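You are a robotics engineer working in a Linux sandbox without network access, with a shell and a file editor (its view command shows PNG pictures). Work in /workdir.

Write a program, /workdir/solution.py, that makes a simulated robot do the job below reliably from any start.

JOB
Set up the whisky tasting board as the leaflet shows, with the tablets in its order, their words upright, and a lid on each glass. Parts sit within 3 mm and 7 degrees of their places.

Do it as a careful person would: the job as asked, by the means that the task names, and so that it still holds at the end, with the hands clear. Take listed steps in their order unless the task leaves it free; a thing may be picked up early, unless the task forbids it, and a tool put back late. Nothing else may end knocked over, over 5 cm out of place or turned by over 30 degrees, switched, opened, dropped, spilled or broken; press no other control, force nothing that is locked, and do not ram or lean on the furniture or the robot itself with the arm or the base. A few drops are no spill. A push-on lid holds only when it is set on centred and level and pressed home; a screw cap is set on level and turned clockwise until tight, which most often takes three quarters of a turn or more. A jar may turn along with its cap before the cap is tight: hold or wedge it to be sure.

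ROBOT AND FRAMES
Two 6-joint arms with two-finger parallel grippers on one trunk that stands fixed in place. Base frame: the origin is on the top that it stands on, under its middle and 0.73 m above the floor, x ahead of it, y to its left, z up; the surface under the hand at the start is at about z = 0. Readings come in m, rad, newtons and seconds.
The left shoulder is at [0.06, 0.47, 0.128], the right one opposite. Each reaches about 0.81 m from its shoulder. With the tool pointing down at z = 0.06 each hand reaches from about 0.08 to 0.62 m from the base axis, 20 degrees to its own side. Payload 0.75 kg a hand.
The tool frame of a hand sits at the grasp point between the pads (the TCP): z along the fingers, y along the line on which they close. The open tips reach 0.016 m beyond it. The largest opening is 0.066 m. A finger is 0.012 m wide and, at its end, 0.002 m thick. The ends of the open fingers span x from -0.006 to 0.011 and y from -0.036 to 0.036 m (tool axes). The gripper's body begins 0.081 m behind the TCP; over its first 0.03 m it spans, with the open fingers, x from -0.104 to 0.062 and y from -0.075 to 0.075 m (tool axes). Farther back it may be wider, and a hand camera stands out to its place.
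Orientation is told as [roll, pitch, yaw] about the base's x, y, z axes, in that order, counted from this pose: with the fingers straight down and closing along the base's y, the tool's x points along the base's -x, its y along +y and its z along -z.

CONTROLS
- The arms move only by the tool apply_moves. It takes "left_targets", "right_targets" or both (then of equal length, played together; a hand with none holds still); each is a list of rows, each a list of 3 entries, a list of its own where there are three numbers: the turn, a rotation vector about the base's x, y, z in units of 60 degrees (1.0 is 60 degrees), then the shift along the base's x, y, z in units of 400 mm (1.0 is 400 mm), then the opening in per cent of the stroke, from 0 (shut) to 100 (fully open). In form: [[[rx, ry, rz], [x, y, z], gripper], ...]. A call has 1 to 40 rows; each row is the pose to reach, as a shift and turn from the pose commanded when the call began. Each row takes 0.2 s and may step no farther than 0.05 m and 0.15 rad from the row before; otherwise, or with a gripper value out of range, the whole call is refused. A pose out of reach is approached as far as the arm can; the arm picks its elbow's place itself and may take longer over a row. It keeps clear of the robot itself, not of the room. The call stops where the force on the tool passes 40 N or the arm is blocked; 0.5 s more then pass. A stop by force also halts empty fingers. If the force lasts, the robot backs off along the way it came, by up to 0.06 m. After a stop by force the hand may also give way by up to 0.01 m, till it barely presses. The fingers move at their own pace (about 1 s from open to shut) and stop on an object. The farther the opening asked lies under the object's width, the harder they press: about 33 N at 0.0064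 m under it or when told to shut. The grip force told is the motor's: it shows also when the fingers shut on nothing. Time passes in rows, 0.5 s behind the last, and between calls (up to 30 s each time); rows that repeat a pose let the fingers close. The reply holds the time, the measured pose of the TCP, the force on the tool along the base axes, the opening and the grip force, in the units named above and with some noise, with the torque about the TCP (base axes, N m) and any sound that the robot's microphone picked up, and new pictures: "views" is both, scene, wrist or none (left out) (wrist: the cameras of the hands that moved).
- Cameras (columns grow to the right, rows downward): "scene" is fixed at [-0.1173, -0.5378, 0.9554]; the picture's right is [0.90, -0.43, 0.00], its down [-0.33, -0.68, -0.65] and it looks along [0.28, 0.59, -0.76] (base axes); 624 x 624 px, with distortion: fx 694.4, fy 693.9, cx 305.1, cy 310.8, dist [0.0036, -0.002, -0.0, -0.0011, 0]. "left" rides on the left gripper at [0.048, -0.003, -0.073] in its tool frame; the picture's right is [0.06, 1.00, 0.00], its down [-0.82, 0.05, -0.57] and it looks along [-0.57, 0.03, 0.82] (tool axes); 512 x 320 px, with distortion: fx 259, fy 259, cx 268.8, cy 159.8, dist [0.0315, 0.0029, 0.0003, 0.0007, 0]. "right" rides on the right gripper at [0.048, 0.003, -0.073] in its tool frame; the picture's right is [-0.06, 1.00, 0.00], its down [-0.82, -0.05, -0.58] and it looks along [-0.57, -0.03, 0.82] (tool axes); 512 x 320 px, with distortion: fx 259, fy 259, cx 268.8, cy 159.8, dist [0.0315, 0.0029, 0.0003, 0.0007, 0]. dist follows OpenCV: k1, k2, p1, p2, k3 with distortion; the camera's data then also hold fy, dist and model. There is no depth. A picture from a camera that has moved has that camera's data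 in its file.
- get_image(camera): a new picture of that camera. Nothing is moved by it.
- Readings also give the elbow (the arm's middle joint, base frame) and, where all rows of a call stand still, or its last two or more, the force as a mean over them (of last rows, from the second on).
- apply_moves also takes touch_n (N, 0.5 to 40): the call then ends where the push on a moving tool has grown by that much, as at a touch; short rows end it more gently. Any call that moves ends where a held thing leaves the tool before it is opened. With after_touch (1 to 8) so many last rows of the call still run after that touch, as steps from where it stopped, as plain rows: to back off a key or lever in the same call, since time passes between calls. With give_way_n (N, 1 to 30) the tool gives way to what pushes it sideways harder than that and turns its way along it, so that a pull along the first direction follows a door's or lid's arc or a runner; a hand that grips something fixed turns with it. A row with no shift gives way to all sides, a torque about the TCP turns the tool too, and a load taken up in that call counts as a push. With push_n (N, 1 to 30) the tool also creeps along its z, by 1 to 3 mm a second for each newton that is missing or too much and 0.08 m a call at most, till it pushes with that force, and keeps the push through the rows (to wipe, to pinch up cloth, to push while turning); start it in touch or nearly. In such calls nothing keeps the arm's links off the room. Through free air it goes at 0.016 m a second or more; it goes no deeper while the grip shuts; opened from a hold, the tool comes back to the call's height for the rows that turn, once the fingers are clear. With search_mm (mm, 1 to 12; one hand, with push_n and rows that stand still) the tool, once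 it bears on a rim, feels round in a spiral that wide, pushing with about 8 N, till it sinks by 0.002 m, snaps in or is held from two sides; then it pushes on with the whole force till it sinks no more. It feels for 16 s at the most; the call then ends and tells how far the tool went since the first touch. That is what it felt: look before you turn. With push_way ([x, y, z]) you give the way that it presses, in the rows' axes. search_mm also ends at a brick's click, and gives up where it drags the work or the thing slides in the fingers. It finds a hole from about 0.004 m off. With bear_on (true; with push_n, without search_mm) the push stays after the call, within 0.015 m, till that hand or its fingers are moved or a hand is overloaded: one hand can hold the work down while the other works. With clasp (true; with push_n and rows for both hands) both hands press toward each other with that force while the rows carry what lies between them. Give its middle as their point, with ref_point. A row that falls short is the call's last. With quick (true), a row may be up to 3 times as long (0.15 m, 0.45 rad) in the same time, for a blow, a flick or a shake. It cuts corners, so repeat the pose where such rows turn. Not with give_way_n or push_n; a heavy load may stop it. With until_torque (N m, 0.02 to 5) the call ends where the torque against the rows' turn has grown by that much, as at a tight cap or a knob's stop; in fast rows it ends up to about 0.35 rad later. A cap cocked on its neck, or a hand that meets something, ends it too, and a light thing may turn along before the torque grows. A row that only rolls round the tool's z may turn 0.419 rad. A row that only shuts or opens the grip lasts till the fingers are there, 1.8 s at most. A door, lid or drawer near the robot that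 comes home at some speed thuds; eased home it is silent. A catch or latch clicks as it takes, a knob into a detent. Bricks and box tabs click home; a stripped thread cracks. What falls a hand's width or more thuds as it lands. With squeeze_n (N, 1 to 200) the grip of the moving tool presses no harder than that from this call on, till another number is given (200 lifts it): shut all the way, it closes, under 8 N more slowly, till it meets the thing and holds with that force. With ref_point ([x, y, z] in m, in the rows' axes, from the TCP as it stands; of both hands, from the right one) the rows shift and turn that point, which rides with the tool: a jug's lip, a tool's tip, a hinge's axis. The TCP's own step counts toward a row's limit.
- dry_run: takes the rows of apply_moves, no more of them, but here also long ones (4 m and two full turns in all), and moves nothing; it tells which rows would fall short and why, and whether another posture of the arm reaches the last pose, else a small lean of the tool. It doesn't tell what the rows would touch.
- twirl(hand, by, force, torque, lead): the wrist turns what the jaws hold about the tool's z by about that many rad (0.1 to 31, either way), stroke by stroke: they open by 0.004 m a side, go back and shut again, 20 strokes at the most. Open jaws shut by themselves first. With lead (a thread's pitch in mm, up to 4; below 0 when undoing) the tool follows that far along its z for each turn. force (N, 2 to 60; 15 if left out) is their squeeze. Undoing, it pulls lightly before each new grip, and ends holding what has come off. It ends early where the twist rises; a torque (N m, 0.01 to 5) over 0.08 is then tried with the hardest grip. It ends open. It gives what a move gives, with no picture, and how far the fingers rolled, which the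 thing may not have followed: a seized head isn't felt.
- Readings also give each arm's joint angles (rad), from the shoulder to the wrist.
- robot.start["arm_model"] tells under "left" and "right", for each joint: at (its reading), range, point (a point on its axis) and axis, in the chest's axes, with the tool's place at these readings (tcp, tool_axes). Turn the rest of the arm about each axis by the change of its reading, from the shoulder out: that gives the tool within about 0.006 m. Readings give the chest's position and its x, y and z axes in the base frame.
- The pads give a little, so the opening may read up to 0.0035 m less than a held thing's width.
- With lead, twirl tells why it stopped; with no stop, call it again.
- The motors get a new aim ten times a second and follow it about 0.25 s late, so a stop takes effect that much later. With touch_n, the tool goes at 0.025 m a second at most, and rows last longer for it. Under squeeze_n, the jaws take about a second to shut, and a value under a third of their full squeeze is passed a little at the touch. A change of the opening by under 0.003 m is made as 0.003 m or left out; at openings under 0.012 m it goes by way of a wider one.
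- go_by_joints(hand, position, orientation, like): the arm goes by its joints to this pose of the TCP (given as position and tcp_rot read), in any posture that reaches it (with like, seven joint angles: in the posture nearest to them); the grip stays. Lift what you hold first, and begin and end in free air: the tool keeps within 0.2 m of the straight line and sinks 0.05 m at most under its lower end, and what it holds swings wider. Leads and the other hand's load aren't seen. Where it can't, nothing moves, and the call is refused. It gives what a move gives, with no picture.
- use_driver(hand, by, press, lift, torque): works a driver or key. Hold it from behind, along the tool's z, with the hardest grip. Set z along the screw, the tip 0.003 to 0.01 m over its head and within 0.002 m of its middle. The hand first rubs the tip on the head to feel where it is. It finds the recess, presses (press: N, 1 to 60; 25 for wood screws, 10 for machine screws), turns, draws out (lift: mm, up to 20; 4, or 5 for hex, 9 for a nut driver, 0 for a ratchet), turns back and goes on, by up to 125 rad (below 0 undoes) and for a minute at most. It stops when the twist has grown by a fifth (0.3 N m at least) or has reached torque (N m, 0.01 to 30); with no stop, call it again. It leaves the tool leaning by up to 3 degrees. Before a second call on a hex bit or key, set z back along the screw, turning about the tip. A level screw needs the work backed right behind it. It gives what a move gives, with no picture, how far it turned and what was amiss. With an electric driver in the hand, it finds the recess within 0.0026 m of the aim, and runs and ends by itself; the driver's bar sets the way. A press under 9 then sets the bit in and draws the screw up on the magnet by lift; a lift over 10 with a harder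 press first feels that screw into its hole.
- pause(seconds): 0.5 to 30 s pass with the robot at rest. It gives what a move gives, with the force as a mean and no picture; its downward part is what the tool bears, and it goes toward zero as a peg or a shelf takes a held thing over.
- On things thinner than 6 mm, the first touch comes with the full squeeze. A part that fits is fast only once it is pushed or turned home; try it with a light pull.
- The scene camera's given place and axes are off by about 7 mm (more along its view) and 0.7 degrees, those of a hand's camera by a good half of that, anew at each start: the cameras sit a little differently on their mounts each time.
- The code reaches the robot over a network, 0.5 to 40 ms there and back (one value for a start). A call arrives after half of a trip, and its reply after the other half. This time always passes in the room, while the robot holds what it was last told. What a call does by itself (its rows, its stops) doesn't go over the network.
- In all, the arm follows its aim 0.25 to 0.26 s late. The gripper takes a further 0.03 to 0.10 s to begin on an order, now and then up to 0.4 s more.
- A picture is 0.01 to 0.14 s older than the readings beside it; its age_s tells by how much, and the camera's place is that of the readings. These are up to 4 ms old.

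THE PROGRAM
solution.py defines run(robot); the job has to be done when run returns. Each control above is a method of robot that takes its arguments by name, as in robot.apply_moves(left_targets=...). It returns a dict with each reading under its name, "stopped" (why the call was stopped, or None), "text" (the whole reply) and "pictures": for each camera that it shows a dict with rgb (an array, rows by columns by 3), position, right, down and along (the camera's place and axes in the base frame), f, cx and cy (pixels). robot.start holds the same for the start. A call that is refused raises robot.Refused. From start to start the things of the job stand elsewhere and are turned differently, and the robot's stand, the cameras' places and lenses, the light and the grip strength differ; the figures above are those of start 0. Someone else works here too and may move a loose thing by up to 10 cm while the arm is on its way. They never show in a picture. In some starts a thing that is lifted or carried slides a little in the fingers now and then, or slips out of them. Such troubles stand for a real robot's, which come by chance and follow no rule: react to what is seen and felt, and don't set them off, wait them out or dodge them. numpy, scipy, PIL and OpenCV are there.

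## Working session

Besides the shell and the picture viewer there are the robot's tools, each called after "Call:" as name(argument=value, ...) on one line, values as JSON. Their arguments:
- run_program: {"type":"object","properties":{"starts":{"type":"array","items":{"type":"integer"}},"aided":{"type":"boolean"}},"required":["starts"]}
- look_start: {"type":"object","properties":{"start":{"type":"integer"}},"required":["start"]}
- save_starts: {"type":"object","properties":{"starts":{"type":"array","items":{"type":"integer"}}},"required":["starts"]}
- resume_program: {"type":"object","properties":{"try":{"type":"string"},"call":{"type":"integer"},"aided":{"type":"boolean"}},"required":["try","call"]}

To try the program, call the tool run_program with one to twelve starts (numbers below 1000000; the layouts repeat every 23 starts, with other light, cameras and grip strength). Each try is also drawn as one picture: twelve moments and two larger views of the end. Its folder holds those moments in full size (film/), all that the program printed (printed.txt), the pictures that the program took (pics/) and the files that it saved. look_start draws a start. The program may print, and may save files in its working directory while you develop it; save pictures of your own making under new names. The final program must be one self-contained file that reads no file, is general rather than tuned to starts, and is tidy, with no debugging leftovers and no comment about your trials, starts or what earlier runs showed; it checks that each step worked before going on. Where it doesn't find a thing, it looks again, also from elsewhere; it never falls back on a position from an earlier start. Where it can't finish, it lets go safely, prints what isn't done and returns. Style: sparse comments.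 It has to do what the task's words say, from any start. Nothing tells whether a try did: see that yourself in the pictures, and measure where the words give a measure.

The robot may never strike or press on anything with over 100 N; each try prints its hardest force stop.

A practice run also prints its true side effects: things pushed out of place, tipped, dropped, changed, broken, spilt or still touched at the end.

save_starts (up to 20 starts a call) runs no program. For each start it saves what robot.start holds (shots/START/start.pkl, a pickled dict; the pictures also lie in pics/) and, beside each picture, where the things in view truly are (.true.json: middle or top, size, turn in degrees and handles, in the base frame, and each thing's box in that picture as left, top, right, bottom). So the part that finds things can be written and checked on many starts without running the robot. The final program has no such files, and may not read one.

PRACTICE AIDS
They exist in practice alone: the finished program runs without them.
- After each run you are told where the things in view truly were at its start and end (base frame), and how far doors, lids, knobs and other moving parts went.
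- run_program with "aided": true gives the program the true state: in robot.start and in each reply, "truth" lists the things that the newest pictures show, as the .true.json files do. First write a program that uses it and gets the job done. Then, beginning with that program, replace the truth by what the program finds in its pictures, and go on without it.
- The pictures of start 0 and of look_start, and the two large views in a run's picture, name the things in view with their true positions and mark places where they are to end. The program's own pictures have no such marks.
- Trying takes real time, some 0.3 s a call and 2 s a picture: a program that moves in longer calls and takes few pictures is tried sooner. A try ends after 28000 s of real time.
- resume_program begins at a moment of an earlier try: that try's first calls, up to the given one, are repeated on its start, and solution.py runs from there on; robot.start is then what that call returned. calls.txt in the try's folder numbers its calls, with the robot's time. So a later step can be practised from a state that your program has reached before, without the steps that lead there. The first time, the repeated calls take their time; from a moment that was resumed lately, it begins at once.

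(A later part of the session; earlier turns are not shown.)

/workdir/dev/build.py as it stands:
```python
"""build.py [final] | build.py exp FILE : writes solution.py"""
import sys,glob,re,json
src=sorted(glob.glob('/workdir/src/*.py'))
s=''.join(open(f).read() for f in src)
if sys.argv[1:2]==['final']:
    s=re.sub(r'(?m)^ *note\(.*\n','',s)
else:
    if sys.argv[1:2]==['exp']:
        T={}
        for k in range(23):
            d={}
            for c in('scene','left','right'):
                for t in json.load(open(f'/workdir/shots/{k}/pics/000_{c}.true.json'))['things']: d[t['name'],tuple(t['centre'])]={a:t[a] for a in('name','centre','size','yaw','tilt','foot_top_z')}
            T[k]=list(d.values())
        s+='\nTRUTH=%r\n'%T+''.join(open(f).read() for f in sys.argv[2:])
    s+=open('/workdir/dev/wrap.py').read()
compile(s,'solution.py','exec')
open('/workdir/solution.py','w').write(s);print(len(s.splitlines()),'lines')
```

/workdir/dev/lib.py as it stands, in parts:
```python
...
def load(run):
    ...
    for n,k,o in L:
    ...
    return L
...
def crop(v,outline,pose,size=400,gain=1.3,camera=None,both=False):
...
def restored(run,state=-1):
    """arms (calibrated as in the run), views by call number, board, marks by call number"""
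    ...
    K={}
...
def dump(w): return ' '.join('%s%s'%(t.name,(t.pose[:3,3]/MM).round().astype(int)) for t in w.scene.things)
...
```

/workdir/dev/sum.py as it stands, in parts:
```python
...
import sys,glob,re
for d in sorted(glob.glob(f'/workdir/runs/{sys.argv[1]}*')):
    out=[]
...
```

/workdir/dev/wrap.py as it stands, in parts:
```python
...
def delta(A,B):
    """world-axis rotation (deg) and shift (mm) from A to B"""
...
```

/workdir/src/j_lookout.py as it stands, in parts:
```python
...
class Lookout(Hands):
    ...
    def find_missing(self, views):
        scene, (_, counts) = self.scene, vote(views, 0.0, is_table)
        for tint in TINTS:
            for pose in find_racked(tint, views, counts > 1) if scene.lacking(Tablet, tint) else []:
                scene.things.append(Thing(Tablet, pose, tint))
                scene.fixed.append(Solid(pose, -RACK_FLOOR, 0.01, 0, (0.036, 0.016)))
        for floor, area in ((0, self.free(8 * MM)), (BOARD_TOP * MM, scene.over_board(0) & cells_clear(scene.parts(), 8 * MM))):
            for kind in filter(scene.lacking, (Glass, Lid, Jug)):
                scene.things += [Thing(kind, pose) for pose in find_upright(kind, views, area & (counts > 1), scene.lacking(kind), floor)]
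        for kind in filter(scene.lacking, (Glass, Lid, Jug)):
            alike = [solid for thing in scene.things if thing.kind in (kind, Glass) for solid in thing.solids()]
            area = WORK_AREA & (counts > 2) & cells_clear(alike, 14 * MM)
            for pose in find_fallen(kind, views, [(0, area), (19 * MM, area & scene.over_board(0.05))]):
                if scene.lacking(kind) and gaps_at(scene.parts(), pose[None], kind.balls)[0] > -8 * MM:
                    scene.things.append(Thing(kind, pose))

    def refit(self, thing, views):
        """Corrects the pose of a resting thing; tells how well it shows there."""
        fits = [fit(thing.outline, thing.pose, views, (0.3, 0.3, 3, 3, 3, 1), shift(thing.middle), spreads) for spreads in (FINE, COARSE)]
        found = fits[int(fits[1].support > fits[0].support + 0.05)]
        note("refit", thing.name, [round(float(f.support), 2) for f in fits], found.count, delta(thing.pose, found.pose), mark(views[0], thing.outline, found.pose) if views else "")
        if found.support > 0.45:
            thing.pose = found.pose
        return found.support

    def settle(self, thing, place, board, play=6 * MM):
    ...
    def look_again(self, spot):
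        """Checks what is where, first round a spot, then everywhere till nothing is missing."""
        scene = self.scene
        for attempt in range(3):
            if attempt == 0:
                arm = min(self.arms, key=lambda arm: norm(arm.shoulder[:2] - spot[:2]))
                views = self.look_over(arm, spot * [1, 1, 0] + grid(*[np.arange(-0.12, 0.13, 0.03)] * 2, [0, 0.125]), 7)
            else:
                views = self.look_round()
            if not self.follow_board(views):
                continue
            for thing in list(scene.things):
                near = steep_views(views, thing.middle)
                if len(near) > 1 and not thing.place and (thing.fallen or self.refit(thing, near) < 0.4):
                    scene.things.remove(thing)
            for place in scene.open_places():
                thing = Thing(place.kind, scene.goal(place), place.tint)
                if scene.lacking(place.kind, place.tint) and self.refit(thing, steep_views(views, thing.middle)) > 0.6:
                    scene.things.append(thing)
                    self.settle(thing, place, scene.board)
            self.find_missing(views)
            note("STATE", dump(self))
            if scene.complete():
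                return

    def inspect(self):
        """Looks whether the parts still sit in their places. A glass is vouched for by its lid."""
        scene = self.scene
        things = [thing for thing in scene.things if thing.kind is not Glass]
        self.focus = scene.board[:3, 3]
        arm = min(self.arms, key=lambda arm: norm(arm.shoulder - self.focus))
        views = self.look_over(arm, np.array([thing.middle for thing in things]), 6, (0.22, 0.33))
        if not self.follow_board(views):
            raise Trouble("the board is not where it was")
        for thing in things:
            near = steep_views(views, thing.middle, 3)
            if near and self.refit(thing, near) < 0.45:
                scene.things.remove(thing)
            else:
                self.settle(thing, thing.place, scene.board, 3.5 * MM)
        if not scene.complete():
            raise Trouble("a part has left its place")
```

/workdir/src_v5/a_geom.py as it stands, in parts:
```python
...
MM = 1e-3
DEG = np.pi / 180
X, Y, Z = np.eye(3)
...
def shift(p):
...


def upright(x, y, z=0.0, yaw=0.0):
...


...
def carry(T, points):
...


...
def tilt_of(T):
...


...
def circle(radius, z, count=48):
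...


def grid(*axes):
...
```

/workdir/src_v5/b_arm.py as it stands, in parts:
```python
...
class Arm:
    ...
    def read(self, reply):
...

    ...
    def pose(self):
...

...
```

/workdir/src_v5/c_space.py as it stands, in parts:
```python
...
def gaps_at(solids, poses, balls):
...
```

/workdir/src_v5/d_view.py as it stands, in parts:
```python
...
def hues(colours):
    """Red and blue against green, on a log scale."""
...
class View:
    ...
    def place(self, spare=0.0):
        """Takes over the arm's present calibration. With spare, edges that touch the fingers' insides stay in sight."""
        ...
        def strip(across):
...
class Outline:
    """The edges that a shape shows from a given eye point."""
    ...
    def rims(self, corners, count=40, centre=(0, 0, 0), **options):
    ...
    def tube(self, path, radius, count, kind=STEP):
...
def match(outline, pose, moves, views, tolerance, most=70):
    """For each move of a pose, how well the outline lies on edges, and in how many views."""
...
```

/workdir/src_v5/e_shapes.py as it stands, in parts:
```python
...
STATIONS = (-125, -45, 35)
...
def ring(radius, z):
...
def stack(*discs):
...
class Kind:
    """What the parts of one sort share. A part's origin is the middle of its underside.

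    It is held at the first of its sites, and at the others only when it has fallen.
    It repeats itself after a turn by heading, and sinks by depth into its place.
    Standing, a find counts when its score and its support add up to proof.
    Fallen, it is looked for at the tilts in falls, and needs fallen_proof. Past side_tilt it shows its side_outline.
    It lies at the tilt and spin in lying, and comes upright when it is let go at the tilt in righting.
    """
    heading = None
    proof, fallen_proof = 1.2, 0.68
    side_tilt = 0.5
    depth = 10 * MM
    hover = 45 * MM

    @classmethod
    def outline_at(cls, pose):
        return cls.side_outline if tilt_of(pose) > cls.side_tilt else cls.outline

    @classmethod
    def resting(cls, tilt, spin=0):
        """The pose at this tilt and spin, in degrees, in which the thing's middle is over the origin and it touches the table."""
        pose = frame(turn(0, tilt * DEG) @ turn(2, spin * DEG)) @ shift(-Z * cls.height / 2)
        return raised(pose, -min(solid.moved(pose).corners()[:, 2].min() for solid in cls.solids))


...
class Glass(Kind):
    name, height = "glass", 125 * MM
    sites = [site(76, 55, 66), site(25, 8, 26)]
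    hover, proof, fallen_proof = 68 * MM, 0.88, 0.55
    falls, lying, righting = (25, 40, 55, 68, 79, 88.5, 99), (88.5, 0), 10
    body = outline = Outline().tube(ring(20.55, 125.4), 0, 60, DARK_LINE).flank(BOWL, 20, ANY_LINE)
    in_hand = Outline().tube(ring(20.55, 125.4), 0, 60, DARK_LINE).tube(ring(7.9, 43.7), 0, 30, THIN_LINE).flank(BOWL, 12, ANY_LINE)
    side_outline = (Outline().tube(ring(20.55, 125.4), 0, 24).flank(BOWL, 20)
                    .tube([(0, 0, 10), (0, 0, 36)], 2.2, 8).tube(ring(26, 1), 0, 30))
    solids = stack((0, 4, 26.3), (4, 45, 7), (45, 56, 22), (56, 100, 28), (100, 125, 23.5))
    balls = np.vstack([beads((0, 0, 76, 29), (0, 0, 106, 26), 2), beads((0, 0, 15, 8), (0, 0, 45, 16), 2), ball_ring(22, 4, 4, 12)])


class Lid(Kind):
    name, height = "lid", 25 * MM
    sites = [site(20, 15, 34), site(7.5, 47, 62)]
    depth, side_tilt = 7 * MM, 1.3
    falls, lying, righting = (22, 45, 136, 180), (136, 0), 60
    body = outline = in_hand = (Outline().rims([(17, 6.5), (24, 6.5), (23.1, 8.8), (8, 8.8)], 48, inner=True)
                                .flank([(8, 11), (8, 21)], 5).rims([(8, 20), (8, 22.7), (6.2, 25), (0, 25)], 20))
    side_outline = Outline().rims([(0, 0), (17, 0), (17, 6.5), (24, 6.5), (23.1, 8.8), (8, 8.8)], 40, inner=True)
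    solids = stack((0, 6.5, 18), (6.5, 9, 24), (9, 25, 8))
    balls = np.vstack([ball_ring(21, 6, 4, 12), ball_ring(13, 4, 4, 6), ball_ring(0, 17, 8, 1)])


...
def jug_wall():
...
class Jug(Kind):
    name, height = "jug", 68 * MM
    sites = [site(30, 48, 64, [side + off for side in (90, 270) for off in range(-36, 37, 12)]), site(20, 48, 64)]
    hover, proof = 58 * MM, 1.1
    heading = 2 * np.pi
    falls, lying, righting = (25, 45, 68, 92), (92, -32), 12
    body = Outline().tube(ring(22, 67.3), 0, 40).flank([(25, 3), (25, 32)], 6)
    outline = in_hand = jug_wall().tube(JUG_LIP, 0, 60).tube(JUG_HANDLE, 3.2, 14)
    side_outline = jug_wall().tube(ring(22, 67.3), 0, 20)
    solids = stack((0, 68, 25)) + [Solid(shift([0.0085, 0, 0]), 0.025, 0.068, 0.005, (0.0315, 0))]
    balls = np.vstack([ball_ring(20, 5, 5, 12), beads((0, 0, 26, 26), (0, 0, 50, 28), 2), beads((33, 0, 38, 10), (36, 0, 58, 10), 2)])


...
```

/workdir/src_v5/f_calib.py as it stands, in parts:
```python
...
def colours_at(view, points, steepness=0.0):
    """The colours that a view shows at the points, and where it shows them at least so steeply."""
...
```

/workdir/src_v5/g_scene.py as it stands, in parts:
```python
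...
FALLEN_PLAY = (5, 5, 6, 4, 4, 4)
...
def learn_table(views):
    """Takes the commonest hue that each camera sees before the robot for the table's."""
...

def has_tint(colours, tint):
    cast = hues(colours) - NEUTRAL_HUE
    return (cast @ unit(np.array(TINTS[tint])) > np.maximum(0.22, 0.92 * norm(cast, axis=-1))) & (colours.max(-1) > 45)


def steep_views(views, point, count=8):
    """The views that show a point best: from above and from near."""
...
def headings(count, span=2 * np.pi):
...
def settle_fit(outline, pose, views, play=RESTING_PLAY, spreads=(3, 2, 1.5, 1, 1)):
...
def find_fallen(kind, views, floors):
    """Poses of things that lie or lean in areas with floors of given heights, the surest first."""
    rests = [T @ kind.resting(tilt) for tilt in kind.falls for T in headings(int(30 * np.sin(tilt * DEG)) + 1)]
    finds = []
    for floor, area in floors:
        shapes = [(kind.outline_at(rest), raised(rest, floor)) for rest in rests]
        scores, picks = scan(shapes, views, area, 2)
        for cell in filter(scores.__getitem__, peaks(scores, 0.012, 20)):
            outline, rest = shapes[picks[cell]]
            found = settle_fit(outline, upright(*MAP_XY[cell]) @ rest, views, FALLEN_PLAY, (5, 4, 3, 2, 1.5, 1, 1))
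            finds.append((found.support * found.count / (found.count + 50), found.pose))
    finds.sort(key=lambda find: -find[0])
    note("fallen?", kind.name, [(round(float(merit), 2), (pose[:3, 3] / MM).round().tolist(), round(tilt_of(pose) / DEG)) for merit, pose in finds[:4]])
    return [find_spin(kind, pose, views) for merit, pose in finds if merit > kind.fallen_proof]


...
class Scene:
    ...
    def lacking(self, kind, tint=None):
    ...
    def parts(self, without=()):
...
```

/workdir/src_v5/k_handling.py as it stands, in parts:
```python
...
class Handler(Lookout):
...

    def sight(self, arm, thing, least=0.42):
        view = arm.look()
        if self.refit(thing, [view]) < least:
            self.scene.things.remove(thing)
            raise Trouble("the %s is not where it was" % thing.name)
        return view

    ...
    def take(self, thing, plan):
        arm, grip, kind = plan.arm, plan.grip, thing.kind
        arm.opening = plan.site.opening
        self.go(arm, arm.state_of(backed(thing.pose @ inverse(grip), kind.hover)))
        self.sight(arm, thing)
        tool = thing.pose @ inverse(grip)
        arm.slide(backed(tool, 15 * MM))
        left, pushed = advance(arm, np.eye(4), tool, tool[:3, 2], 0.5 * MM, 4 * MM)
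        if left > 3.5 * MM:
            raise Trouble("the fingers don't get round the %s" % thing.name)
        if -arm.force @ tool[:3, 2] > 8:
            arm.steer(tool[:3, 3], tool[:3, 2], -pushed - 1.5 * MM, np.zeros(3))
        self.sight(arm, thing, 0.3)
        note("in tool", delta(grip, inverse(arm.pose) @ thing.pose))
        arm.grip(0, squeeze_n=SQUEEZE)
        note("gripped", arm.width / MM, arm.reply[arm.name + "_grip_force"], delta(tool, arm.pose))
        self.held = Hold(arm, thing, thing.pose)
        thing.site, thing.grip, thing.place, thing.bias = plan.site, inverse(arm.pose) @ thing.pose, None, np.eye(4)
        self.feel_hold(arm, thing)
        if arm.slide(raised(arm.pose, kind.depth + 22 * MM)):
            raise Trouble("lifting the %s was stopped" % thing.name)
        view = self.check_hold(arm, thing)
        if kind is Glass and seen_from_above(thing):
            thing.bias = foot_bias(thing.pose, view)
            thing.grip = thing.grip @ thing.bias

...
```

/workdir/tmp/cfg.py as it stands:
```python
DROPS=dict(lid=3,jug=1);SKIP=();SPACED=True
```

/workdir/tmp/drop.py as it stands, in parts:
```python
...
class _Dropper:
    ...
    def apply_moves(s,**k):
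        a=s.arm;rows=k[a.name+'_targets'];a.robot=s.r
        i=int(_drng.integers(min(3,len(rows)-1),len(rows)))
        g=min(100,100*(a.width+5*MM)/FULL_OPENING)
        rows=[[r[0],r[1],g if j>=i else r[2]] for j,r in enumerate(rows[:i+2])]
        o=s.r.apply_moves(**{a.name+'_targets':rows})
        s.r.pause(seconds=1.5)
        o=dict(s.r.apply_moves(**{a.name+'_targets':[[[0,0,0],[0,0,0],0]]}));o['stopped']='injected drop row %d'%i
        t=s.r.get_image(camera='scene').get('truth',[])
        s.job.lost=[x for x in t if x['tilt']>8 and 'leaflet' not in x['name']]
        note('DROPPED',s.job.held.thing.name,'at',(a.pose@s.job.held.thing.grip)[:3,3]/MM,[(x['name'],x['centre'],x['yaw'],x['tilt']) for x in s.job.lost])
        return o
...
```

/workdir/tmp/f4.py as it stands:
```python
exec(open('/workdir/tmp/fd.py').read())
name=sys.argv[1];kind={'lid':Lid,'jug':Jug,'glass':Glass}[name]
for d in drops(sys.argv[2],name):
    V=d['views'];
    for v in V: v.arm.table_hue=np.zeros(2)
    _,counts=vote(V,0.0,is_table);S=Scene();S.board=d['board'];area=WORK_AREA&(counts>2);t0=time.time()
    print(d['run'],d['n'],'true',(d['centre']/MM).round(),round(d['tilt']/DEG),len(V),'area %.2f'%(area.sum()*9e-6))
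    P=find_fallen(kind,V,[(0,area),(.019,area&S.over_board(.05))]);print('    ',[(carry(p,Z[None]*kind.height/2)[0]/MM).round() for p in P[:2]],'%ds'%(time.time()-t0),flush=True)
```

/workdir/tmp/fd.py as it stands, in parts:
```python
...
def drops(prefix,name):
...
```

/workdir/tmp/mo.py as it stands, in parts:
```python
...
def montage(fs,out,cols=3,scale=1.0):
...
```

View /workdir/tmp/a.png

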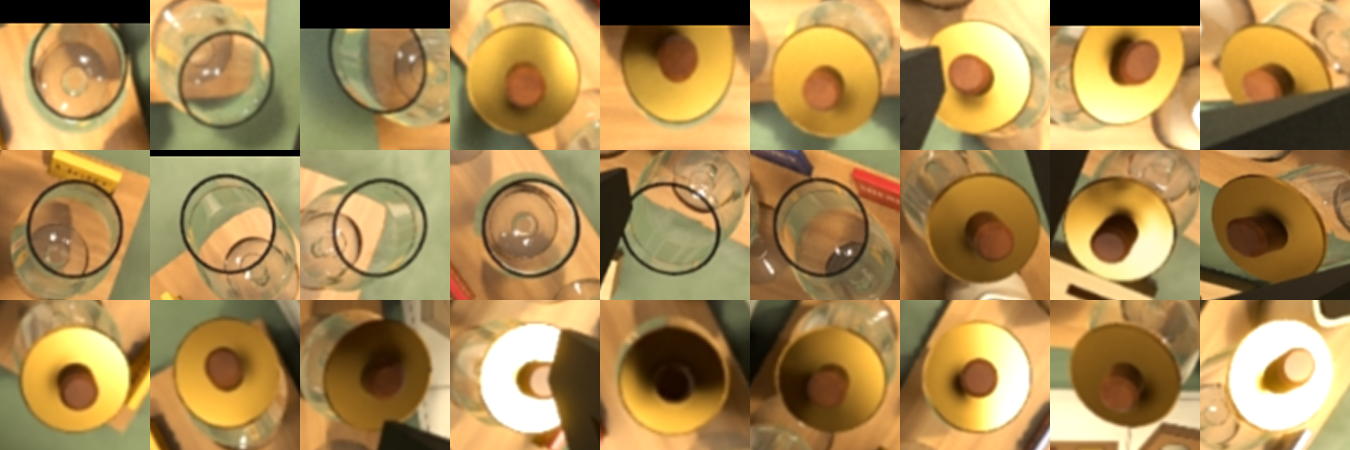

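```bash
cd /workdir && cat > tmp/b1.py <<'E'
exec(open('/workdir/dev/lib.py').read())
import re
R=np.vstack([circle(r,8,12) for r in(14,19)])*MM;out={}
for d in sorted(glob.glob('runs/01[458]*/log*.pkl')+glob.glob('runs/02[1]*/log00.pkl')):
    run=d.split('/')[1]
    try: A,V,B,K=restored(run,0)
    except Exception as e: print(run,e);continue
    N=open(f'runs/{run}/notes.txt').read().splitlines();st=[l for l in N if 'STATE' in l][0];n=int(st.split()[0]);W=[v for i,v in V.items() if i<=n];learn_table(W)
    def stat(name,poses,views):
        for T in poses:
            H=[]
            for v in steep_views(views,T[:3,3],6):
                c,ok=colours_at(v,carry(T,R)[None],-1);H.append(np.c_[(hues(c)-v.arm.table_hue)[ok],c[ok]])
            if H: out.setdefault(name,[]).append((run,H))
    lids=[upright(*np.array(m.split(),float)*MM) for m in re.findall(r'lid\[(.*?)\]',st)]
    mv=[int(l.split()[0]) for l in N if 'MOVE lid' in l and l.endswith('True')]
    if len(mv)<3: continue
    tops=[B@upright(x*MM,.018,.1325) for x in STATIONS];last=np.array(re.findall(r'to \[(.*?)\]',[l for l in N if 'MOVE lid' in l][-1])[0].split(),float)*MM
    stat('lid',lids,W);stat('top',tops,list(V.values())[-6:]);stat('bare',[upright(*last)],[v for i,v in V.items() if mv[0]-3<i<mv[-1] and v.width>.03]);stat('wood',[B@upright(x*MM,0,.016) for x in(-85,-5,75)],W)
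pickle.dump(out,open('tmp/brass.pkl','wb'))
E
python3 tmp/b1.py; cat > tmp/b3.py <<'E'
import pickle,numpy as np
np.set_printoptions(precision=2,suppress=True,linewidth=200)
out=pickle.load(open('tmp/brass.pkl','rb'))
for th in(-.36,-.42):
  for gl in(235,250):
    print(th,gl)
    def sc(h):
        b=h[:,1]<th;dull=~b&(h[:,2]<gl);return (b.sum()+1)/(b.sum()+dull.sum()+1)
    for n,L in out.items():
        print('  ',n,len(L),'pooled',np.percentile([sc(np.vstack(H)) for r,H in L],[0,5,50,95,100]),'single',np.percentile([sc(h) for r,H in L for h in H if len(h)>15],[0,2,10,50,90,98,100]))
E
python3 tmp/b3.py
```

```text
-0.36 235
   lid 60 pooled [0.26 0.44 0.88 1.   1.  ] single [0.04 0.04 0.25 1.   1.   1.   1.  ]
   bare 20 pooled [0.01 0.02 0.04 0.12 0.12] single [0.04 0.04 0.04 0.04 0.12 0.12 0.12]
   wood 60 pooled [0.01 0.01 0.04 0.21 0.3 ] single [0.04 0.04 0.04 0.08 0.4  0.81 1.  ]
   top 20 pooled [0.04 0.55 0.93 0.99 1.  ] single [0.04 0.04 0.58 0.96 1.   1.   1.  ]
-0.36 250
   lid 60 pooled [0.1  0.16 0.65 0.98 1.  ] single [0.04 0.04 0.04 0.92 1.   1.   1.  ]
   bare 20 pooled [0.01 0.02 0.04 0.12 0.12] single [0.04 0.04 0.04 0.04 0.12 0.12 0.12]
   wood 60 pooled [0.01 0.01 0.03 0.18 0.3 ] single [0.04 0.04 0.04 0.05 0.25 0.76 1.  ]
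   top 20 pooled [0.04 0.47 0.93 0.99 1.  ] single [0.04 0.04 0.33 0.96 1.   1.   1.  ]
-0.42 235
   lid 60 pooled [0.22 0.38 0.85 0.99 1.  ] single [0.04 0.04 0.2  0.96 1.   1.   1.  ]
   bare 20 pooled [0.01 0.02 0.04 0.09 0.12] single [0.04 0.04 0.04 0.04 0.08 0.1  0.12]
   wood 60 pooled [0.01 0.01 0.02 0.13 0.15] single [0.04 0.04 0.04 0.05 0.33 0.67 1.  ]
   top 20 pooled [0.04 0.52 0.92 0.97 0.98] single [0.04 0.04 0.5  0.96 1.   1.   1.  ]
-0.42 250
   lid 60 pooled [0.05 0.14 0.62 0.97 1.  ] single [0.04 0.04 0.04 0.88 1.   1.   1.  ]
   bare 20 pooled [0.01 0.02 0.04 0.09 0.12] single [0.04 0.04 0.04 0.04 0.08 0.1  0.12]
   wood 60 pooled [0.01 0.01 0.02 0.13 0.15] single [0.04 0.04 0.04 0.04 0.2  0.48 1.  ]
   top 20 pooled [0.04 0.43 0.9  0.97 0.98] single [0.04 0.04 0.33 0.96 1.   1.   1.  ]
```

```bash
cd /workdir && python3 - <<'E'
import glob,re,numpy as np
np.set_printoptions(precision=2,suppress=True,linewidth=200)
S={}
for f in glob.glob('runs/01[4-8]*/notes.txt')+glob.glob('runs/021*/notes.txt'):
    for l in open(f):
        m=re.match(r'(\d+) refit (.*?) \[(.*?)\] (\d+)',l)
        if m: S.setdefault(m[2].split()[-1],[]).append((max(eval(m[3])),int(m[4]),f.split('/')[1],m[1]))
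for k,v in S.items():
    v.sort();print(k,len(v),np.percentile([x[0] for x in v],[1,5,25,50]),v[:7])
E
cat > tmp/f7.py <<'E'
exec(open('/workdir/tmp/fd.py').read())
D=pickle.load(open('tmp/flip.pkl','rb'))
def knob(o): return o
Os={'old':Lid.side_outline}
for r in(13,14.5,16):
    Os['end%g'%r]=Outline().rims([(0,0),(r,0),(17.5,6.5)],30,inner=True).rims([(17,6.5),(24,6.5),(23.1,8.8),(8,8.8)],48)
    Os['sil%g'%r]=Outline().rims([(0,0),(r,0),(17.5,6.5)],30).rims([(17,6.5),(24,6.5),(23.1,8.8),(8,8.8)],48)
Os['flange']=Outline().rims([(17,6.5),(24,6.5),(23.1,8.8),(8,8.8)],48)
for n,O in Os.items():
    r=[]
    for d,T in D:
        f=settle_fit(O,T,d['views'],FALLEN_PLAY);W=steep_views(d['views'],d['centre'],6);t,s=match(O,f.pose,np.eye(4)[None],W,3)
        r.append([f.support,f.closeness,t[0]/(s[0]+1.2),tilt_of(f.pose)/DEG,(carry(f.pose,Z[None]*.0125)[0]-d['centre'])[2]/MM])
    print(n,*np.array(r).T)
E
python3 tmp/f7.py
```

```text
tablet 264 [0.88 0.92 0.96 0.98] [(0.86, 64, '015_start56', '154'), (0.86, 64, '017_start85', '79'), (0.88, 64, '015_start60', '70'), (0.88, 64, '018_start85', '79'), (0.89, 64, '015_start55', '71'), (0.89, 64, '015_start58', '71'), (0.89, 64, '015_start64', '238')]
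glass 315 [0.09 0.61 0.79 0.85] [(0.0, 0, '018_start85', '463'), (0.05, 341, '021_start9', '450'), (0.08, 582, '018_start85', '252'), (0.09, 58, '018_start85', '282'), (0.09, 608, '021_start9', '403'), (0.11, 236, '018_start85', '282'), (0.11, 505, '018_start85', '252')]
lid 289 [0.84 0.89 0.95 0.98] [(0.82, 68, '014_start51', '531'), (0.83, 205, '015_start59', '386'), (0.83, 341, '014_start50', '375'), (0.84, 191, '014_start50', '210'), (0.84, 195, '015_start59', '372'), (0.85, 136, '015_start59', '344'), (0.85, 237, '015_start59', '358')]
jug 96 [0.67 0.75 0.82 0.87] [(0.26, 96, '015_start57', '444'), (0.69, 123, '015_start64', '494'), (0.72, 123, '015_start60', '501'), (0.74, 120, '014_start48', '452'), (0.75, 113, '015_start56', '491'), (0.75, 113, '021_start9', '729'), (0.76, 116, '015_start57', '497')]
old [0.72 0.77 0.71 0.67 0.78] [0.64 0.68 0.64 0.58 0.68] [0.52 0.53 0.55 0.43 0.54] [135.64 136.16 135.5  136.87 135.61] [-1.6   0.53 -1.47  0.39 -0.64]
end13 [0.85 0.88 0.78 0.76 0.83] [0.76 0.79 0.71 0.66 0.73] [0.52 0.53 0.52 0.42 0.53] [136.5  136.46 134.91 136.07 135.19] [-0.98  1.01 -0.21  1.22  0.12]
sil13 [0.91 0.89 0.87 0.82 0.88] [0.82 0.81 0.81 0.72 0.79] [0.57 0.57 0.6  0.45 0.59] [136.42 135.49 134.88 135.88 134.63] [-1.1   1.73 -0.44  1.44  0.37]
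end14.5 [0.87 0.89 0.8  0.78 0.83] [0.78 0.81 0.73 0.68 0.74] [0.52 0.53 0.54 0.42 0.53] [136.21 135.15 134.88 135.35 134.46] [-1.38  0.99 -0.39  1.36 -0.04]
sil14.5 [0.9  0.9  0.84 0.82 0.88] [0.84 0.83 0.79 0.73 0.8 ] [0.57 0.56 0.59 0.45 0.59] [136.31 135.48 134.94 135.93 134.75] [-1.24  0.96 -0.49  1.17 -0.05]
end16 [0.8  0.86 0.78 0.68 0.8 ] [0.72 0.75 0.73 0.61 0.72] [0.53 0.53 0.55 0.42 0.55] [136.11 134.89 134.81 136.22 135.5 ] [-1.43  1.51 -0.93  1.06 -0.71]
sil16 [0.9  0.92 0.85 0.79 0.87] [0.82 0.83 0.8  0.7  0.79] [0.57 0.56 0.6  0.45 0.59] [136.11 135.63 134.75 135.74 134.9 ] [-1.41  0.59 -0.8   1.31 -0.49]
flange [0.96 0.95 0.96 0.85 0.97] [0.89 0.88 0.9  0.76 0.87] [0.58 0.57 0.6  0.45 0.6 ] [136.24 135.52 134.79 135.83 134.91] [-1.31  1.11 -0.71  1.27 -0.24]
```

```bash
cd /workdir && python3 - <<'E'
import re
def sub(f,*pairs):
    s=open(f).read()
    for a,b in pairs:
        assert s.count(a)==1,(f,a,s.count(a));s=s.replace(a,b)
    open(f,'w').write(s)
open('dev/sub.py','w').write('''def sub(f,*pairs):
    f='/workdir/src/'+[n for n in __import__('os').listdir('/workdir/src') if n.startswith(f)][0];s=open(f).read()
    for a,b in pairs:
        assert s.count(a)==1,(f,a,s.count(a));s=s.replace(a,b)
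    open(f,'w').write(s)
''')
exec(open('dev/sub.py').read())
sub('e_',
("""    side_outline = Outline().rims([(0, 0), (17, 0), (17, 6.5), (24, 6.5), (23.1, 8.8), (8, 8.8)], 40, inner=True)
""","""    side_outline = Outline().rims([(0, 0), (14.3, 0), (17.5, 6.5)], 24, inner=True).rims(FLANGE, 48)
"""),
("""Outline().rims([(17, 6.5), (24, 6.5), (23.1, 8.8), (8, 8.8)], 48, inner=True)""","""Outline().rims(FLANGE, 48, inner=True)"""),
("""class Lid(Kind):""","""FLANGE = [(17, 6.5), (24, 6.5), (23.1, 8.8), (8, 8.8)]


class Lid(Kind):"""),
("""    side_outline = jug_wall().tube(ring(22, 67.3), 0, 20)""","""    side_outline = jug_wall().rims([(21, 55), (22, 67.3), (0, 67.3)], 24, inner=True)"""),
("""    proof, fallen_proof = 1.2, 0.68
""","""    proof, least = 1.2, 0.66
"""),
("""    hover, proof, fallen_proof = 68 * MM, 0.88, 0.55""","""    hover, proof, least = 68 * MM, 0.88, 0.44"""),
("""    hover, proof = 58 * MM, 1.1""","""    hover, proof, least = 58 * MM, 1.1, 0.5"""),
("""    Standing, a find counts when its score and its support add up to proof.
    Fallen, it is looked for at the tilts in falls, and needs fallen_proof. Past side_tilt it shows its side_outline.
""","""    A standing find counts when its score and its support add up to proof; with less support than least, the thing is gone.
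    Fallen, it is looked for at the tilts in falls. Past side_tilt it shows its side_outline.
"""))
sub('g_',
("""if merit > kind.fallen_proof]""","""if merit > max(kind.least, 0.55)]"""),
("""def has_tint(""","""def is_brass(pose, views):
    """Whether a lid in this pose shows its metal, glare apart. But for this, the rim of a bare glass would pass for a lid."""
    brass = dull = 0
    for view in views:
        colours, shown = colours_at(view, carry(pose, np.stack([circle(14, 8, 12), circle(19, 8, 12)]) * MM))
        blue = (hues(colours) - view.arm.table_hue)[..., 1]
        brass += (shown & (blue < -0.4)).sum()
        dull += (shown & (blue > -0.4) & (blue < 0.2) & (colours[..., 0] < 235)).sum()
    return 4 * brass >= dull


def has_tint("""))
sub('j_',
("""                if scene.lacking(kind) and gaps_at(scene.parts(), pose[None], kind.balls)[0] > -8 * MM:
""","""                alone = gaps_at(scene.parts(), pose[None], kind.balls)[0] > -8 * MM
                if scene.lacking(kind) and alone and (kind is not Lid or is_brass(pose, steep_views(views, pose[:3, 3]))):
"""),
("""        \"\"\"Corrects the pose of a resting thing; tells how well it shows there.\"\"\"""","""        \"\"\"Corrects the pose of a resting thing; tells whether it shows there.\"\"\""""),
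("""    def refit(self, thing, views):""","""    def refit(self, thing, views, leeway=0.0):"""),
("""        if found.support > 0.45:
            thing.pose = found.pose
        return found.support
""","""        if thing.kind is Lid and len(views) > 1 and not is_brass(found.pose, views):
            return False
        if found.support > thing.kind.least:
            thing.pose = found.pose
        return found.support > thing.kind.least - leeway
"""),
("""(thing.fallen or self.refit(thing, near) < 0.4)""","""(thing.fallen or not self.refit(thing, near, 0.05))"""),
("""self.refit(thing, steep_views(views, thing.middle)) > 0.6:""","""self.refit(thing, steep_views(views, thing.middle), -0.1):"""),
("""            near = steep_views(views, thing.middle, 3)
            if near and self.refit(thing, near) < 0.45:""","""            near = steep_views(views, thing.middle, 4)
            if near and not self.refit(thing, near, 0.05):"""))
sub('k_',
("""    def sight(self, arm, thing, least=0.42):""","""    def sight(self, arm, thing, leeway=0.0):"""),
("""        if self.refit(thing, [view]) < least:""","""        if not self.refit(thing, [view], leeway):"""),
("""self.sight(arm, thing, 0.3)""","""self.sight(arm, thing, 0.14)"""))
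E
grep -n "refit(\|\.sight(" src/*.py; grep -n "def carry" -A4 src/a_geom.py; sed -i 's/for v in V: v.arm.table_hue=np.zeros(2)/learn_table(V)/' tmp/f4.py; python3 tmp/f4.py lid 022 & python3 tmp/f4.py jug 022 > tmp/o1.txt; wait; cat tmp/o1.txt
```

```text
src/j_lookout.py:90:    def refit(self, thing, views):
src/j_lookout.py:140:                if len(near) > 1 and not thing.place and (thing.fallen or self.refit(thing, near) < 0.4):
src/j_lookout.py:144:                if scene.lacking(place.kind, place.tint) and self.refit(thing, steep_views(views, thing.middle)) > 0.6:
src/j_lookout.py:163:            if near and self.refit(thing, near) < 0.45:
src/k_handling.py:105:        if self.refit(thing, [view]) < least:
src/k_handling.py:144:        self.sight(arm, thing)
src/k_handling.py:152:        self.sight(arm, thing, 0.3)
src/l_job.py:69:        view = self.sight(plan.arm, thing)
72:def carry(T, points):
73-    return points @ np.swapaxes(T[..., :3, :3], -1, -2) + T[..., None, :3, 3]
74-
75-
76-def unit(v):
022_start1 345 true [215.  83.  13.] 137 7 area 0.28
fallen? lid [(0.86, [173.0, 15.0, -1.0], 2), (0.83, [143.0, 131.0, -1.0], 1), (0.68, [459.0, 45.0, 45.0], 129), (0.55, [377.0, 183.0, 31.0], 21)]
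     [array([173.,  16.,  11.]), array([143., 131.,  11.])] 18s
022_start1 375 true [401.  10.  31.] 25 7 area 0.25
fallen? lid [(0.85, [405.0, 6.0, 20.0], 25), (0.84, [405.0, 6.0, 20.0], 25), (0.68, [144.0, 131.0, 0.0], 1), (0.55, [390.0, 105.0, 34.0], 21)]
     [array([401.,   9.,  32.]), array([401.,   9.,  32.])] 17s
022_start2 368 true [194. 228.  13.] 137 7 area 0.27
fallen? lid [(0.76, [148.0, -78.0, 1.0], 1), (0.71, [191.0, 237.0, 23.0], 136), (0.61, [195.0, 228.0, 13.0], 41), (0.58, [353.0, 37.0, 25.0], 19)]
     [array([148., -78.,  14.]), array([194., 230.,  14.])] 19s
022_start3 320 true [303.  61.  18.] 34 7 area 0.25
fallen? lid [(0.76, [310.0, 61.0, 7.0], 34), (0.74, [310.0, 61.0, 8.0], 35), (0.53, [379.0, 56.0, 19.0], 14), (0.53, [393.0, 300.0, 25.0], 12)]
     [array([303.,  61.,  18.]), array([303.,  61.,  18.])] 18s
022_start3 351 true [236. 116.  13.] 137 7 area 0.28
fallen? lid [(0.8, [310.0, 61.0, 7.0], 34), (0.79, [310.0, 61.0, 7.0], 34), (0.72, [121.0, -73.0, -0.0], 1), (0.67, [235.0, 109.0, 20.0], 135)]
     [array([303.,  61.,  17.]), array([303.,  61.,  17.])] 21s
022_start4 350 true [359.  91. 151.] 117 7 area 0.25
fallen? lid [(0.72, [141.0, -100.0, 1.0], 1), (0.72, [141.0, -100.0, 1.0], 1), (0.72, [141.0, -99.0, 1.0], 0), (0.69, [137.0, 278.0, 0.0], 1)]
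     [array([141., -99.,  13.]), array([141., -99.,  13.])] 21s
022_start4 428 true [348. 203.  37.] 137 7 area 0.27
fallen? lid [(0.65, [354.0, 207.0, 46.0], 137), (0.64, [354.0, 207.0, 46.0], 137), (0.63, [140.0, -100.0, 1.0], 16), (0.51, [141.0, -101.0, 8.0], 67)]
     [] 19s
022_start4 506 true [159. -14.  13.] 137 7 area 0.24
fallen? lid [(0.74, [151.0, -13.0, 21.0], 136), (0.56, [299.0, 17.0, 23.0], 18), (0.56, [299.0, 17.0, 23.0], 19), (0.55, [478.0, -178.0, 19.0], 128)]
     [array([159., -14.,  12.])] 19s
022_start6 329 true [346. 143. 136.] 180 7 area 0.25
fallen? lid [(0.73, [230.0, -46.0, 0.0], 0), (0.72, [231.0, -45.0, 1.0], 1), (0.71, [102.0, 106.0, 1.0], 1), (0.55, [347.0, 218.0, 6.0], 13)]
     [array([230., -46.,  13.]), array([230., -46.,  13.])] 18s
022_start7 316 true [184. 151.  13.] 180 7 area 0.27
fallen? lid [(0.82, [184.0, 152.0, 24.0], 178), (0.81, [254.0, -4.0, -0.0], 1), (0.73, [184.0, 152.0, 23.0], 170), (0.66, [425.0, -146.0, -1.0], 9)]
     [array([184., 151.,  11.]), array([254.,  -4.,  12.])] 18s
022_start1 468 true [ 204. -155.   35.] 93 7 area 0.19
fallen? jug [(0.61, [219.0, -127.0, 24.0], 91), (0.51, [192.0, -186.0, 22.0], 83), (0.48, [310.0, -211.0, 15.0], 84), (0.48, [310.0, -259.0, 14.0], 85)]
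     [] 17s
022_start2 494 true [298. 336.  30.] 66 7 area 0.27
fallen? jug [(0.79, [331.0, 326.0, 22.0], 65), (0.79, [331.0, 326.0, 22.0], 65), (0.5, [330.0, 327.0, 15.0], 48), (0.5, [364.0, 123.0, 16.0], 43)]
     [array([300., 327.,  36.]), array([300., 327.,  36.])] 23s
022_start4 615 true [ 343. -114.   19.] 93 7 area 0.25
fallen? jug [(0.7, [337.0, -80.0, 26.0], 91), (0.7, [337.0, -80.0, 26.0], 91), (0.47, [301.0, 24.0, 9.0], 37), (0.47, [308.0, 37.0, 14.0], 95)]
     [array([ 352., -111.,   25.]), array([ 352., -111.,   25.])] 21s
022_start7 514 true [224. 136.  19.] 93 7 area 0.24
fallen? jug [(0.55, [238.0, 171.0, 21.0], 86), (0.53, [237.0, 171.0, 21.0], 86), (0.51, [234.0, 106.0, 21.0], 83), (0.45, [231.0, 171.0, 23.0], 87)]
     [] 24s  File "<stdin>", line 36
    ("""def has_tint(""","""def is_brass(pose, views):
                         ^^^^^^^^^^^^^^^^^^^^^^^^^^^^^
SyntaxError: invalid syntax. Perhaps you forgot a comma?
```

```bash
cd /workdir && cat > dev/patch.py <<'E'
"""patch.py < text : blocks of '@@ prefix', '<<<<', old, '====', new, '>>>>'"""
import sys,re,os
F={};f=None
for m in re.finditer(r'(?ms)^@@ (\S+)$|^<<<<\n(.*?)\n====\n(.*?)\n?>>>>$',sys.stdin.read()):
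    if m[1]:
        f='/workdir/src/'+[n for n in os.listdir('/workdir/src') if n.startswith(m[1])][0];F.setdefault(f,open(f).read())
    else:
        assert F[f].count(m[2])==1,(f,m[2],F[f].count(m[2]));F[f]=F[f].replace(m[2]+'\n'*(not m[3]),m[3])
for f,s in F.items(): open(f,'w').write(s)
E
python3 dev/patch.py <<'E'
@@ e_
<<<<
    side_outline = Outline().rims([(0, 0), (17, 0), (17, 6.5), (24, 6.5), (23.1, 8.8), (8, 8.8)], 40, inner=True)
====
    side_outline = Outline().rims([(0, 0), (14.3, 0), (17.5, 6.5)], 24, inner=True).rims(FLANGE, 48)
>>>>
<<<<
Outline().rims([(17, 6.5), (24, 6.5), (23.1, 8.8), (8, 8.8)], 48, inner=True)
====
Outline().rims(FLANGE, 48, inner=True)
>>>>
<<<<
class Lid(Kind):
====
FLANGE = [(17, 6.5), (24, 6.5), (23.1, 8.8), (8, 8.8)]


class Lid(Kind):
>>>>
<<<<
    side_outline = jug_wall().tube(ring(22, 67.3), 0, 20)
====
    side_outline = jug_wall().rims([(21, 55), (22, 67.3), (0, 67.3)], 24, inner=True)
>>>>
<<<<
    proof, fallen_proof = 1.2, 0.68
====
    proof, least = 1.2, 0.66
>>>>
<<<<
    hover, proof, fallen_proof = 68 * MM, 0.88, 0.55
====
    hover, proof, least = 68 * MM, 0.88, 0.44
>>>>
<<<<
    hover, proof = 58 * MM, 1.1
====
    hover, proof, least = 58 * MM, 1.1, 0.5
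>>>>
<<<<
    Standing, a find counts when its score and its support add up to proof.
    Fallen, it is looked for at the tilts in falls, and needs fallen_proof. Past side_tilt it shows its side_outline.
====
    A standing find counts when its score and its support add up to proof; with less support than least, a thing is gone.
    Fallen, it is looked for at the tilts in falls. Past side_tilt it shows its side_outline.
>>>>
@@ g_
<<<<
if merit > kind.fallen_proof]
====
if merit > max(kind.least, 0.55)]
>>>>
<<<<
def has_tint(
====
def is_brass(pose, views):
    """Whether a lid in this pose shows its metal, glare apart. But for this, the rim of a bare glass would pass for a lid."""
    brass = dull = 0
    for view in views:
        colours, shown = colours_at(view, carry(pose, np.stack([circle(14, 8, 12), circle(19, 8, 12)]) * MM))
        blue = (hues(colours) - view.arm.table_hue)[..., 1]
        brass += (shown & (blue < -0.4)).sum()
        dull += (shown & (blue > -0.4) & (blue < 0.2) & (colours[..., 0] < 235)).sum()
    return 4 * brass >= dull


def has_tint(
>>>>
@@ j_
<<<<
                if scene.lacking(kind) and gaps_at(scene.parts(), pose[None], kind.balls)[0] > -8 * MM:
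====
                alone = gaps_at(scene.parts(), pose[None], kind.balls)[0] > -8 * MM
                if scene.lacking(kind) and alone and (kind is not Lid or is_brass(pose, steep_views(views, pose[:3, 3]))):
>>>>
<<<<
    def refit(self, thing, views):
        """Corrects the pose of a resting thing; tells how well it shows there."""
====
    def refit(self, thing, views, leeway=0.0):
        """Corrects the pose of a resting thing; tells whether it shows there."""
>>>>
<<<<
        if found.support > 0.45:
            thing.pose = found.pose
        return found.support
====
        if thing.kind is Lid and len(views) > 1 and not is_brass(found.pose, views):
            return False
        if found.support > thing.kind.least:
            thing.pose = found.pose
        return found.support > thing.kind.least - leeway
>>>>
<<<<
(thing.fallen or self.refit(thing, near) < 0.4)
====
(thing.fallen or not self.refit(thing, near, 0.05))
>>>>
<<<<
                if scene.lacking(place.kind, place.tint) and self.refit(thing, steep_views(views, thing.middle)) > 0.6:
====
                near = steep_views(views, thing.middle)
                if len(near) > 1 and scene.lacking(place.kind, place.tint) and self.refit(thing, near, -0.12):
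>>>>
<<<<
            near = steep_views(views, thing.middle, 3)
            if near and self.refit(thing, near) < 0.45:
====
            near = steep_views(views, thing.middle, 4)
            if near and not self.refit(thing, near, 0.05):
>>>>
@@ k_
<<<<
    def sight(self, arm, thing, least=0.42):
====
    def sight(self, arm, thing, leeway=0.0):
>>>>
<<<<
        if self.refit(thing, [view]) < least:
====
        if not self.refit(thing, [view], leeway):
>>>>
<<<<
self.sight(arm, thing, 0.3)
====
self.sight(arm, thing, 0.14)
>>>>
E
grep -c learn_table tmp/f4.py;  python3 tmp/f4.py jug 022 > tmp/o1.txt &
cd /workdir; cat > tmp/f8.py <<'E'
exec(open('/workdir/tmp/fd.py').read())
ims=[];kind=Jug
for d in drops('022','jug'):
    if d['tilt']<80*DEG: continue
    W=steep_views(d['views'],d['centre'],7);O=kind.side_outline;best=(0,)
    mv=shift(grid(*[np.arange(-15,16,3)*MM]*2,[0]))
    for H in headings(60):
        T=upright(*d['centre'][:2])@H@kind.resting(d['tilt']/DEG);t,s=match(O,T,mv,W,2);sc=t/(s+.5)
        if sc.max()>best[0]: best=(sc.max(),mv[sc.argmax()]@T)
    f=settle_fit(O,best[1],W,FALLEN_PLAY);print(d['run'],d['n'],len(W),best[0],f.support,f.count,delta(best[1],f.pose),f.pose[:3,3]/MM)
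    ims+=[crop(v,O,f.pose,260,1.1) for v in (W*4)[:5]]
montage(ims,'/workdir/tmp/a.png',5)
E
python3 tmp/f8.py; wait; cat tmp/o1.txt
```

```text
1
022_start1 468 5 0.5494582879634783 0.8096027413694775 257 [-1.3  0.7  1.4 -1.5  2.2 -3.9] [ 219.03 -126.84   24.58]
022_start4 615 7 0.6061016318643099 0.8293057112074691 362 [-1.1 -0.5 -2.2  1.8  0.7 -2.5] [336.6  -80.56  26.05]
022_start7 514 6 0.554031836915644 0.8247707699172687 291 [-0.7 -0.1 -0.5 -2.1 -1.4 -2.7] [233.77 104.    25.85]
022_start1 468 true [ 204. -155.   35.] 93 7 area 0.19
fallen? jug [(0.68, [219.0, -127.0, 25.0], 91), (0.53, [191.0, -187.0, 22.0], 84), (0.52, [244.0, -214.0, 24.0], 96), (0.52, [268.0, -258.0, 17.0], 99)]
     [array([ 203., -157.,   24.])] 16s
022_start2 494 true [298. 336.  30.] 66 7 area 0.27
fallen? jug [(0.81, [331.0, 326.0, 22.0], 65), (0.79, [331.0, 326.0, 22.0], 66), (0.48, [413.0, 261.0, 10.0], 68), (0.47, [273.0, 333.0, 42.0], 99)]
     [array([300., 327.,  36.]), array([300., 327.,  36.])] 22s
022_start4 615 true [ 343. -114.   19.] 93 7 area 0.25
fallen? jug [(0.74, [337.0, -81.0, 26.0], 92), (0.73, [337.0, -81.0, 26.0], 92), (0.49, [309.0, 36.0, 15.0], 95), (0.46, [374.0, 251.0, 38.0], 67)]
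     [array([ 352., -111.,   25.]), array([ 352., -111.,   25.])] 21s
022_start7 514 true [224. 136.  19.] 93 7 area 0.24
fallen? jug [(0.71, [234.0, 104.0, 25.0], 92), (0.66, [233.0, 105.0, 24.0], 89), (0.56, [238.0, 171.0, 21.0], 86), (0.47, [376.0, 248.0, 31.0], 99)]
     [array([234., 138.,  24.]), array([234., 139.,  24.])] 22s
```

View /workdir/tmp/a.png

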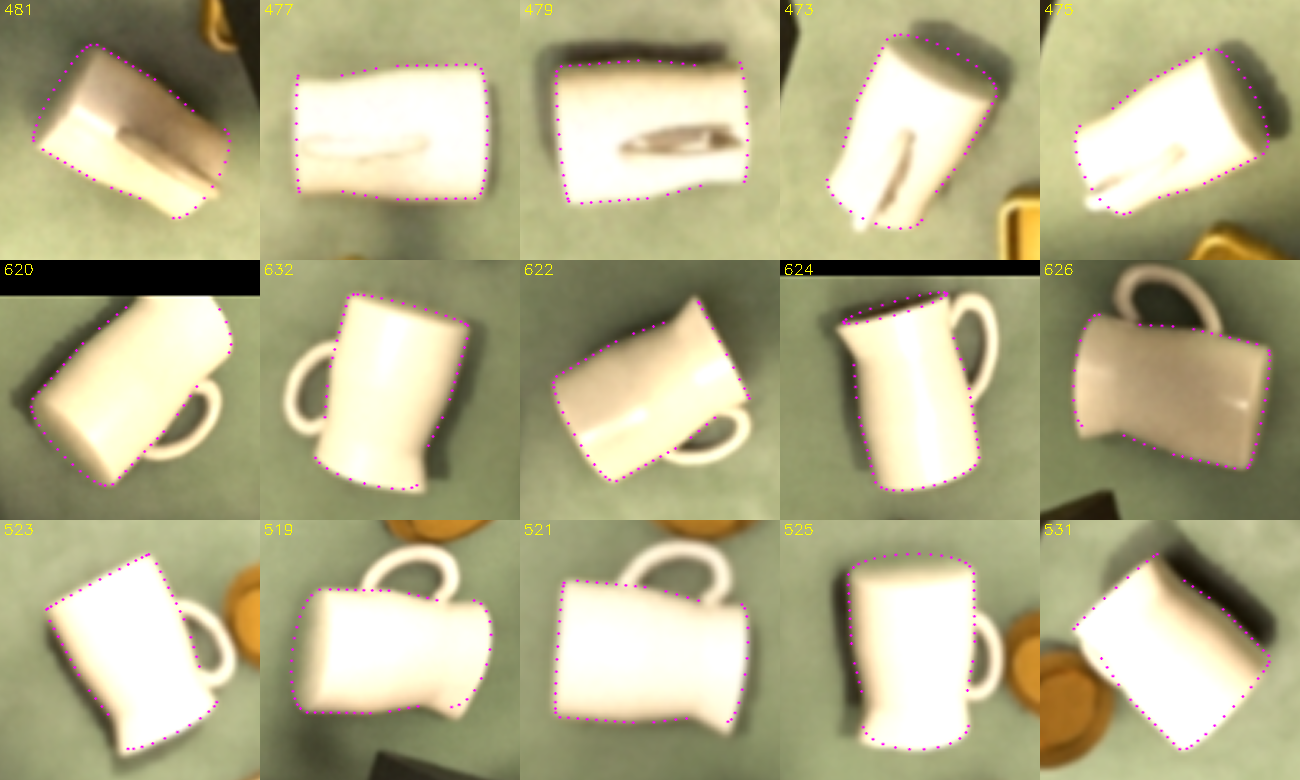

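```bash
cd /workdir && sed -i 's/hover, proof, least = 58 \* MM, 1.1, 0.5$/hover, proof, least = 58 * MM, 1.1, 0.58/' src/e_shapes.py && grep -n "least =" src/e_shapes.py; echo "DROPS=dict(lid=3);SKIP=();SPACED=True;STOP=('jug',)" > tmp/cfg.py; python3 dev/build.py exp tmp/drop.py tmp/cfg.py; cat > dev/ev.py <<'E'
"""ev.py RUN [from]: main events after the first trouble"""
import sys,glob,re
for d in sorted(glob.glob(f'/workdir/runs/{sys.argv[1]}*')):
    print(d.split('/')[-1],open(d+'/printed.txt').read().strip()[-300:]);on=len(sys.argv)>2;seen=set()
    for l in open(d+'/notes.txt').read().splitlines():
        w=l.split()
        if len(w)<2 or not w[0].isdigit():
            if 'Error' in l or 'line' in l: print('  !!',l)
            continue
        if len(sys.argv)>2 and int(w[0])<int(sys.argv[2]): continue
        on|=w[1] in('TROUBLE','DROPPED','fallen?')
        if not on: continue
        r=lambda s:re.sub(r' +',' ',re.sub(r'(\d)\.\d*',r'\1',s))
        if w[1]=='DROPPED':
            new=[x for x in eval(l.split('] ',1)[1]) if (x[0],round(x[1][0],2),round(x[1][1],2)) not in seen];seen|={(x[0],round(x[1][0],2),round(x[1][1],2)) for x in new}
            print(' ',w[0],'DROP',w[2],[(x[0].split()[-1],[round(1000*c) for c in x[1]],x[3]) for x in new])
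        elif w[1]=='TROUBLE' and 'injected' not in l: print(' ',l[:120])
        elif w[1]=='MOVE': print('   ',r(l).replace('MOVE ','').replace('pitch ','p'))
        elif w[1]=='fallen?': print('   ',w[0],'fallen?',[(a,[int(x) for x in b],c) for a,b,c in eval(l.split(' ',3)[3])[:2]])
E
```

```text
70:    proof, least = 1.2, 0.66
92:    hover, proof, least = 68 * MM, 0.88, 0.44
130:    hover, proof, least = 58 * MM, 1.1, 0.58
2204 lines
```

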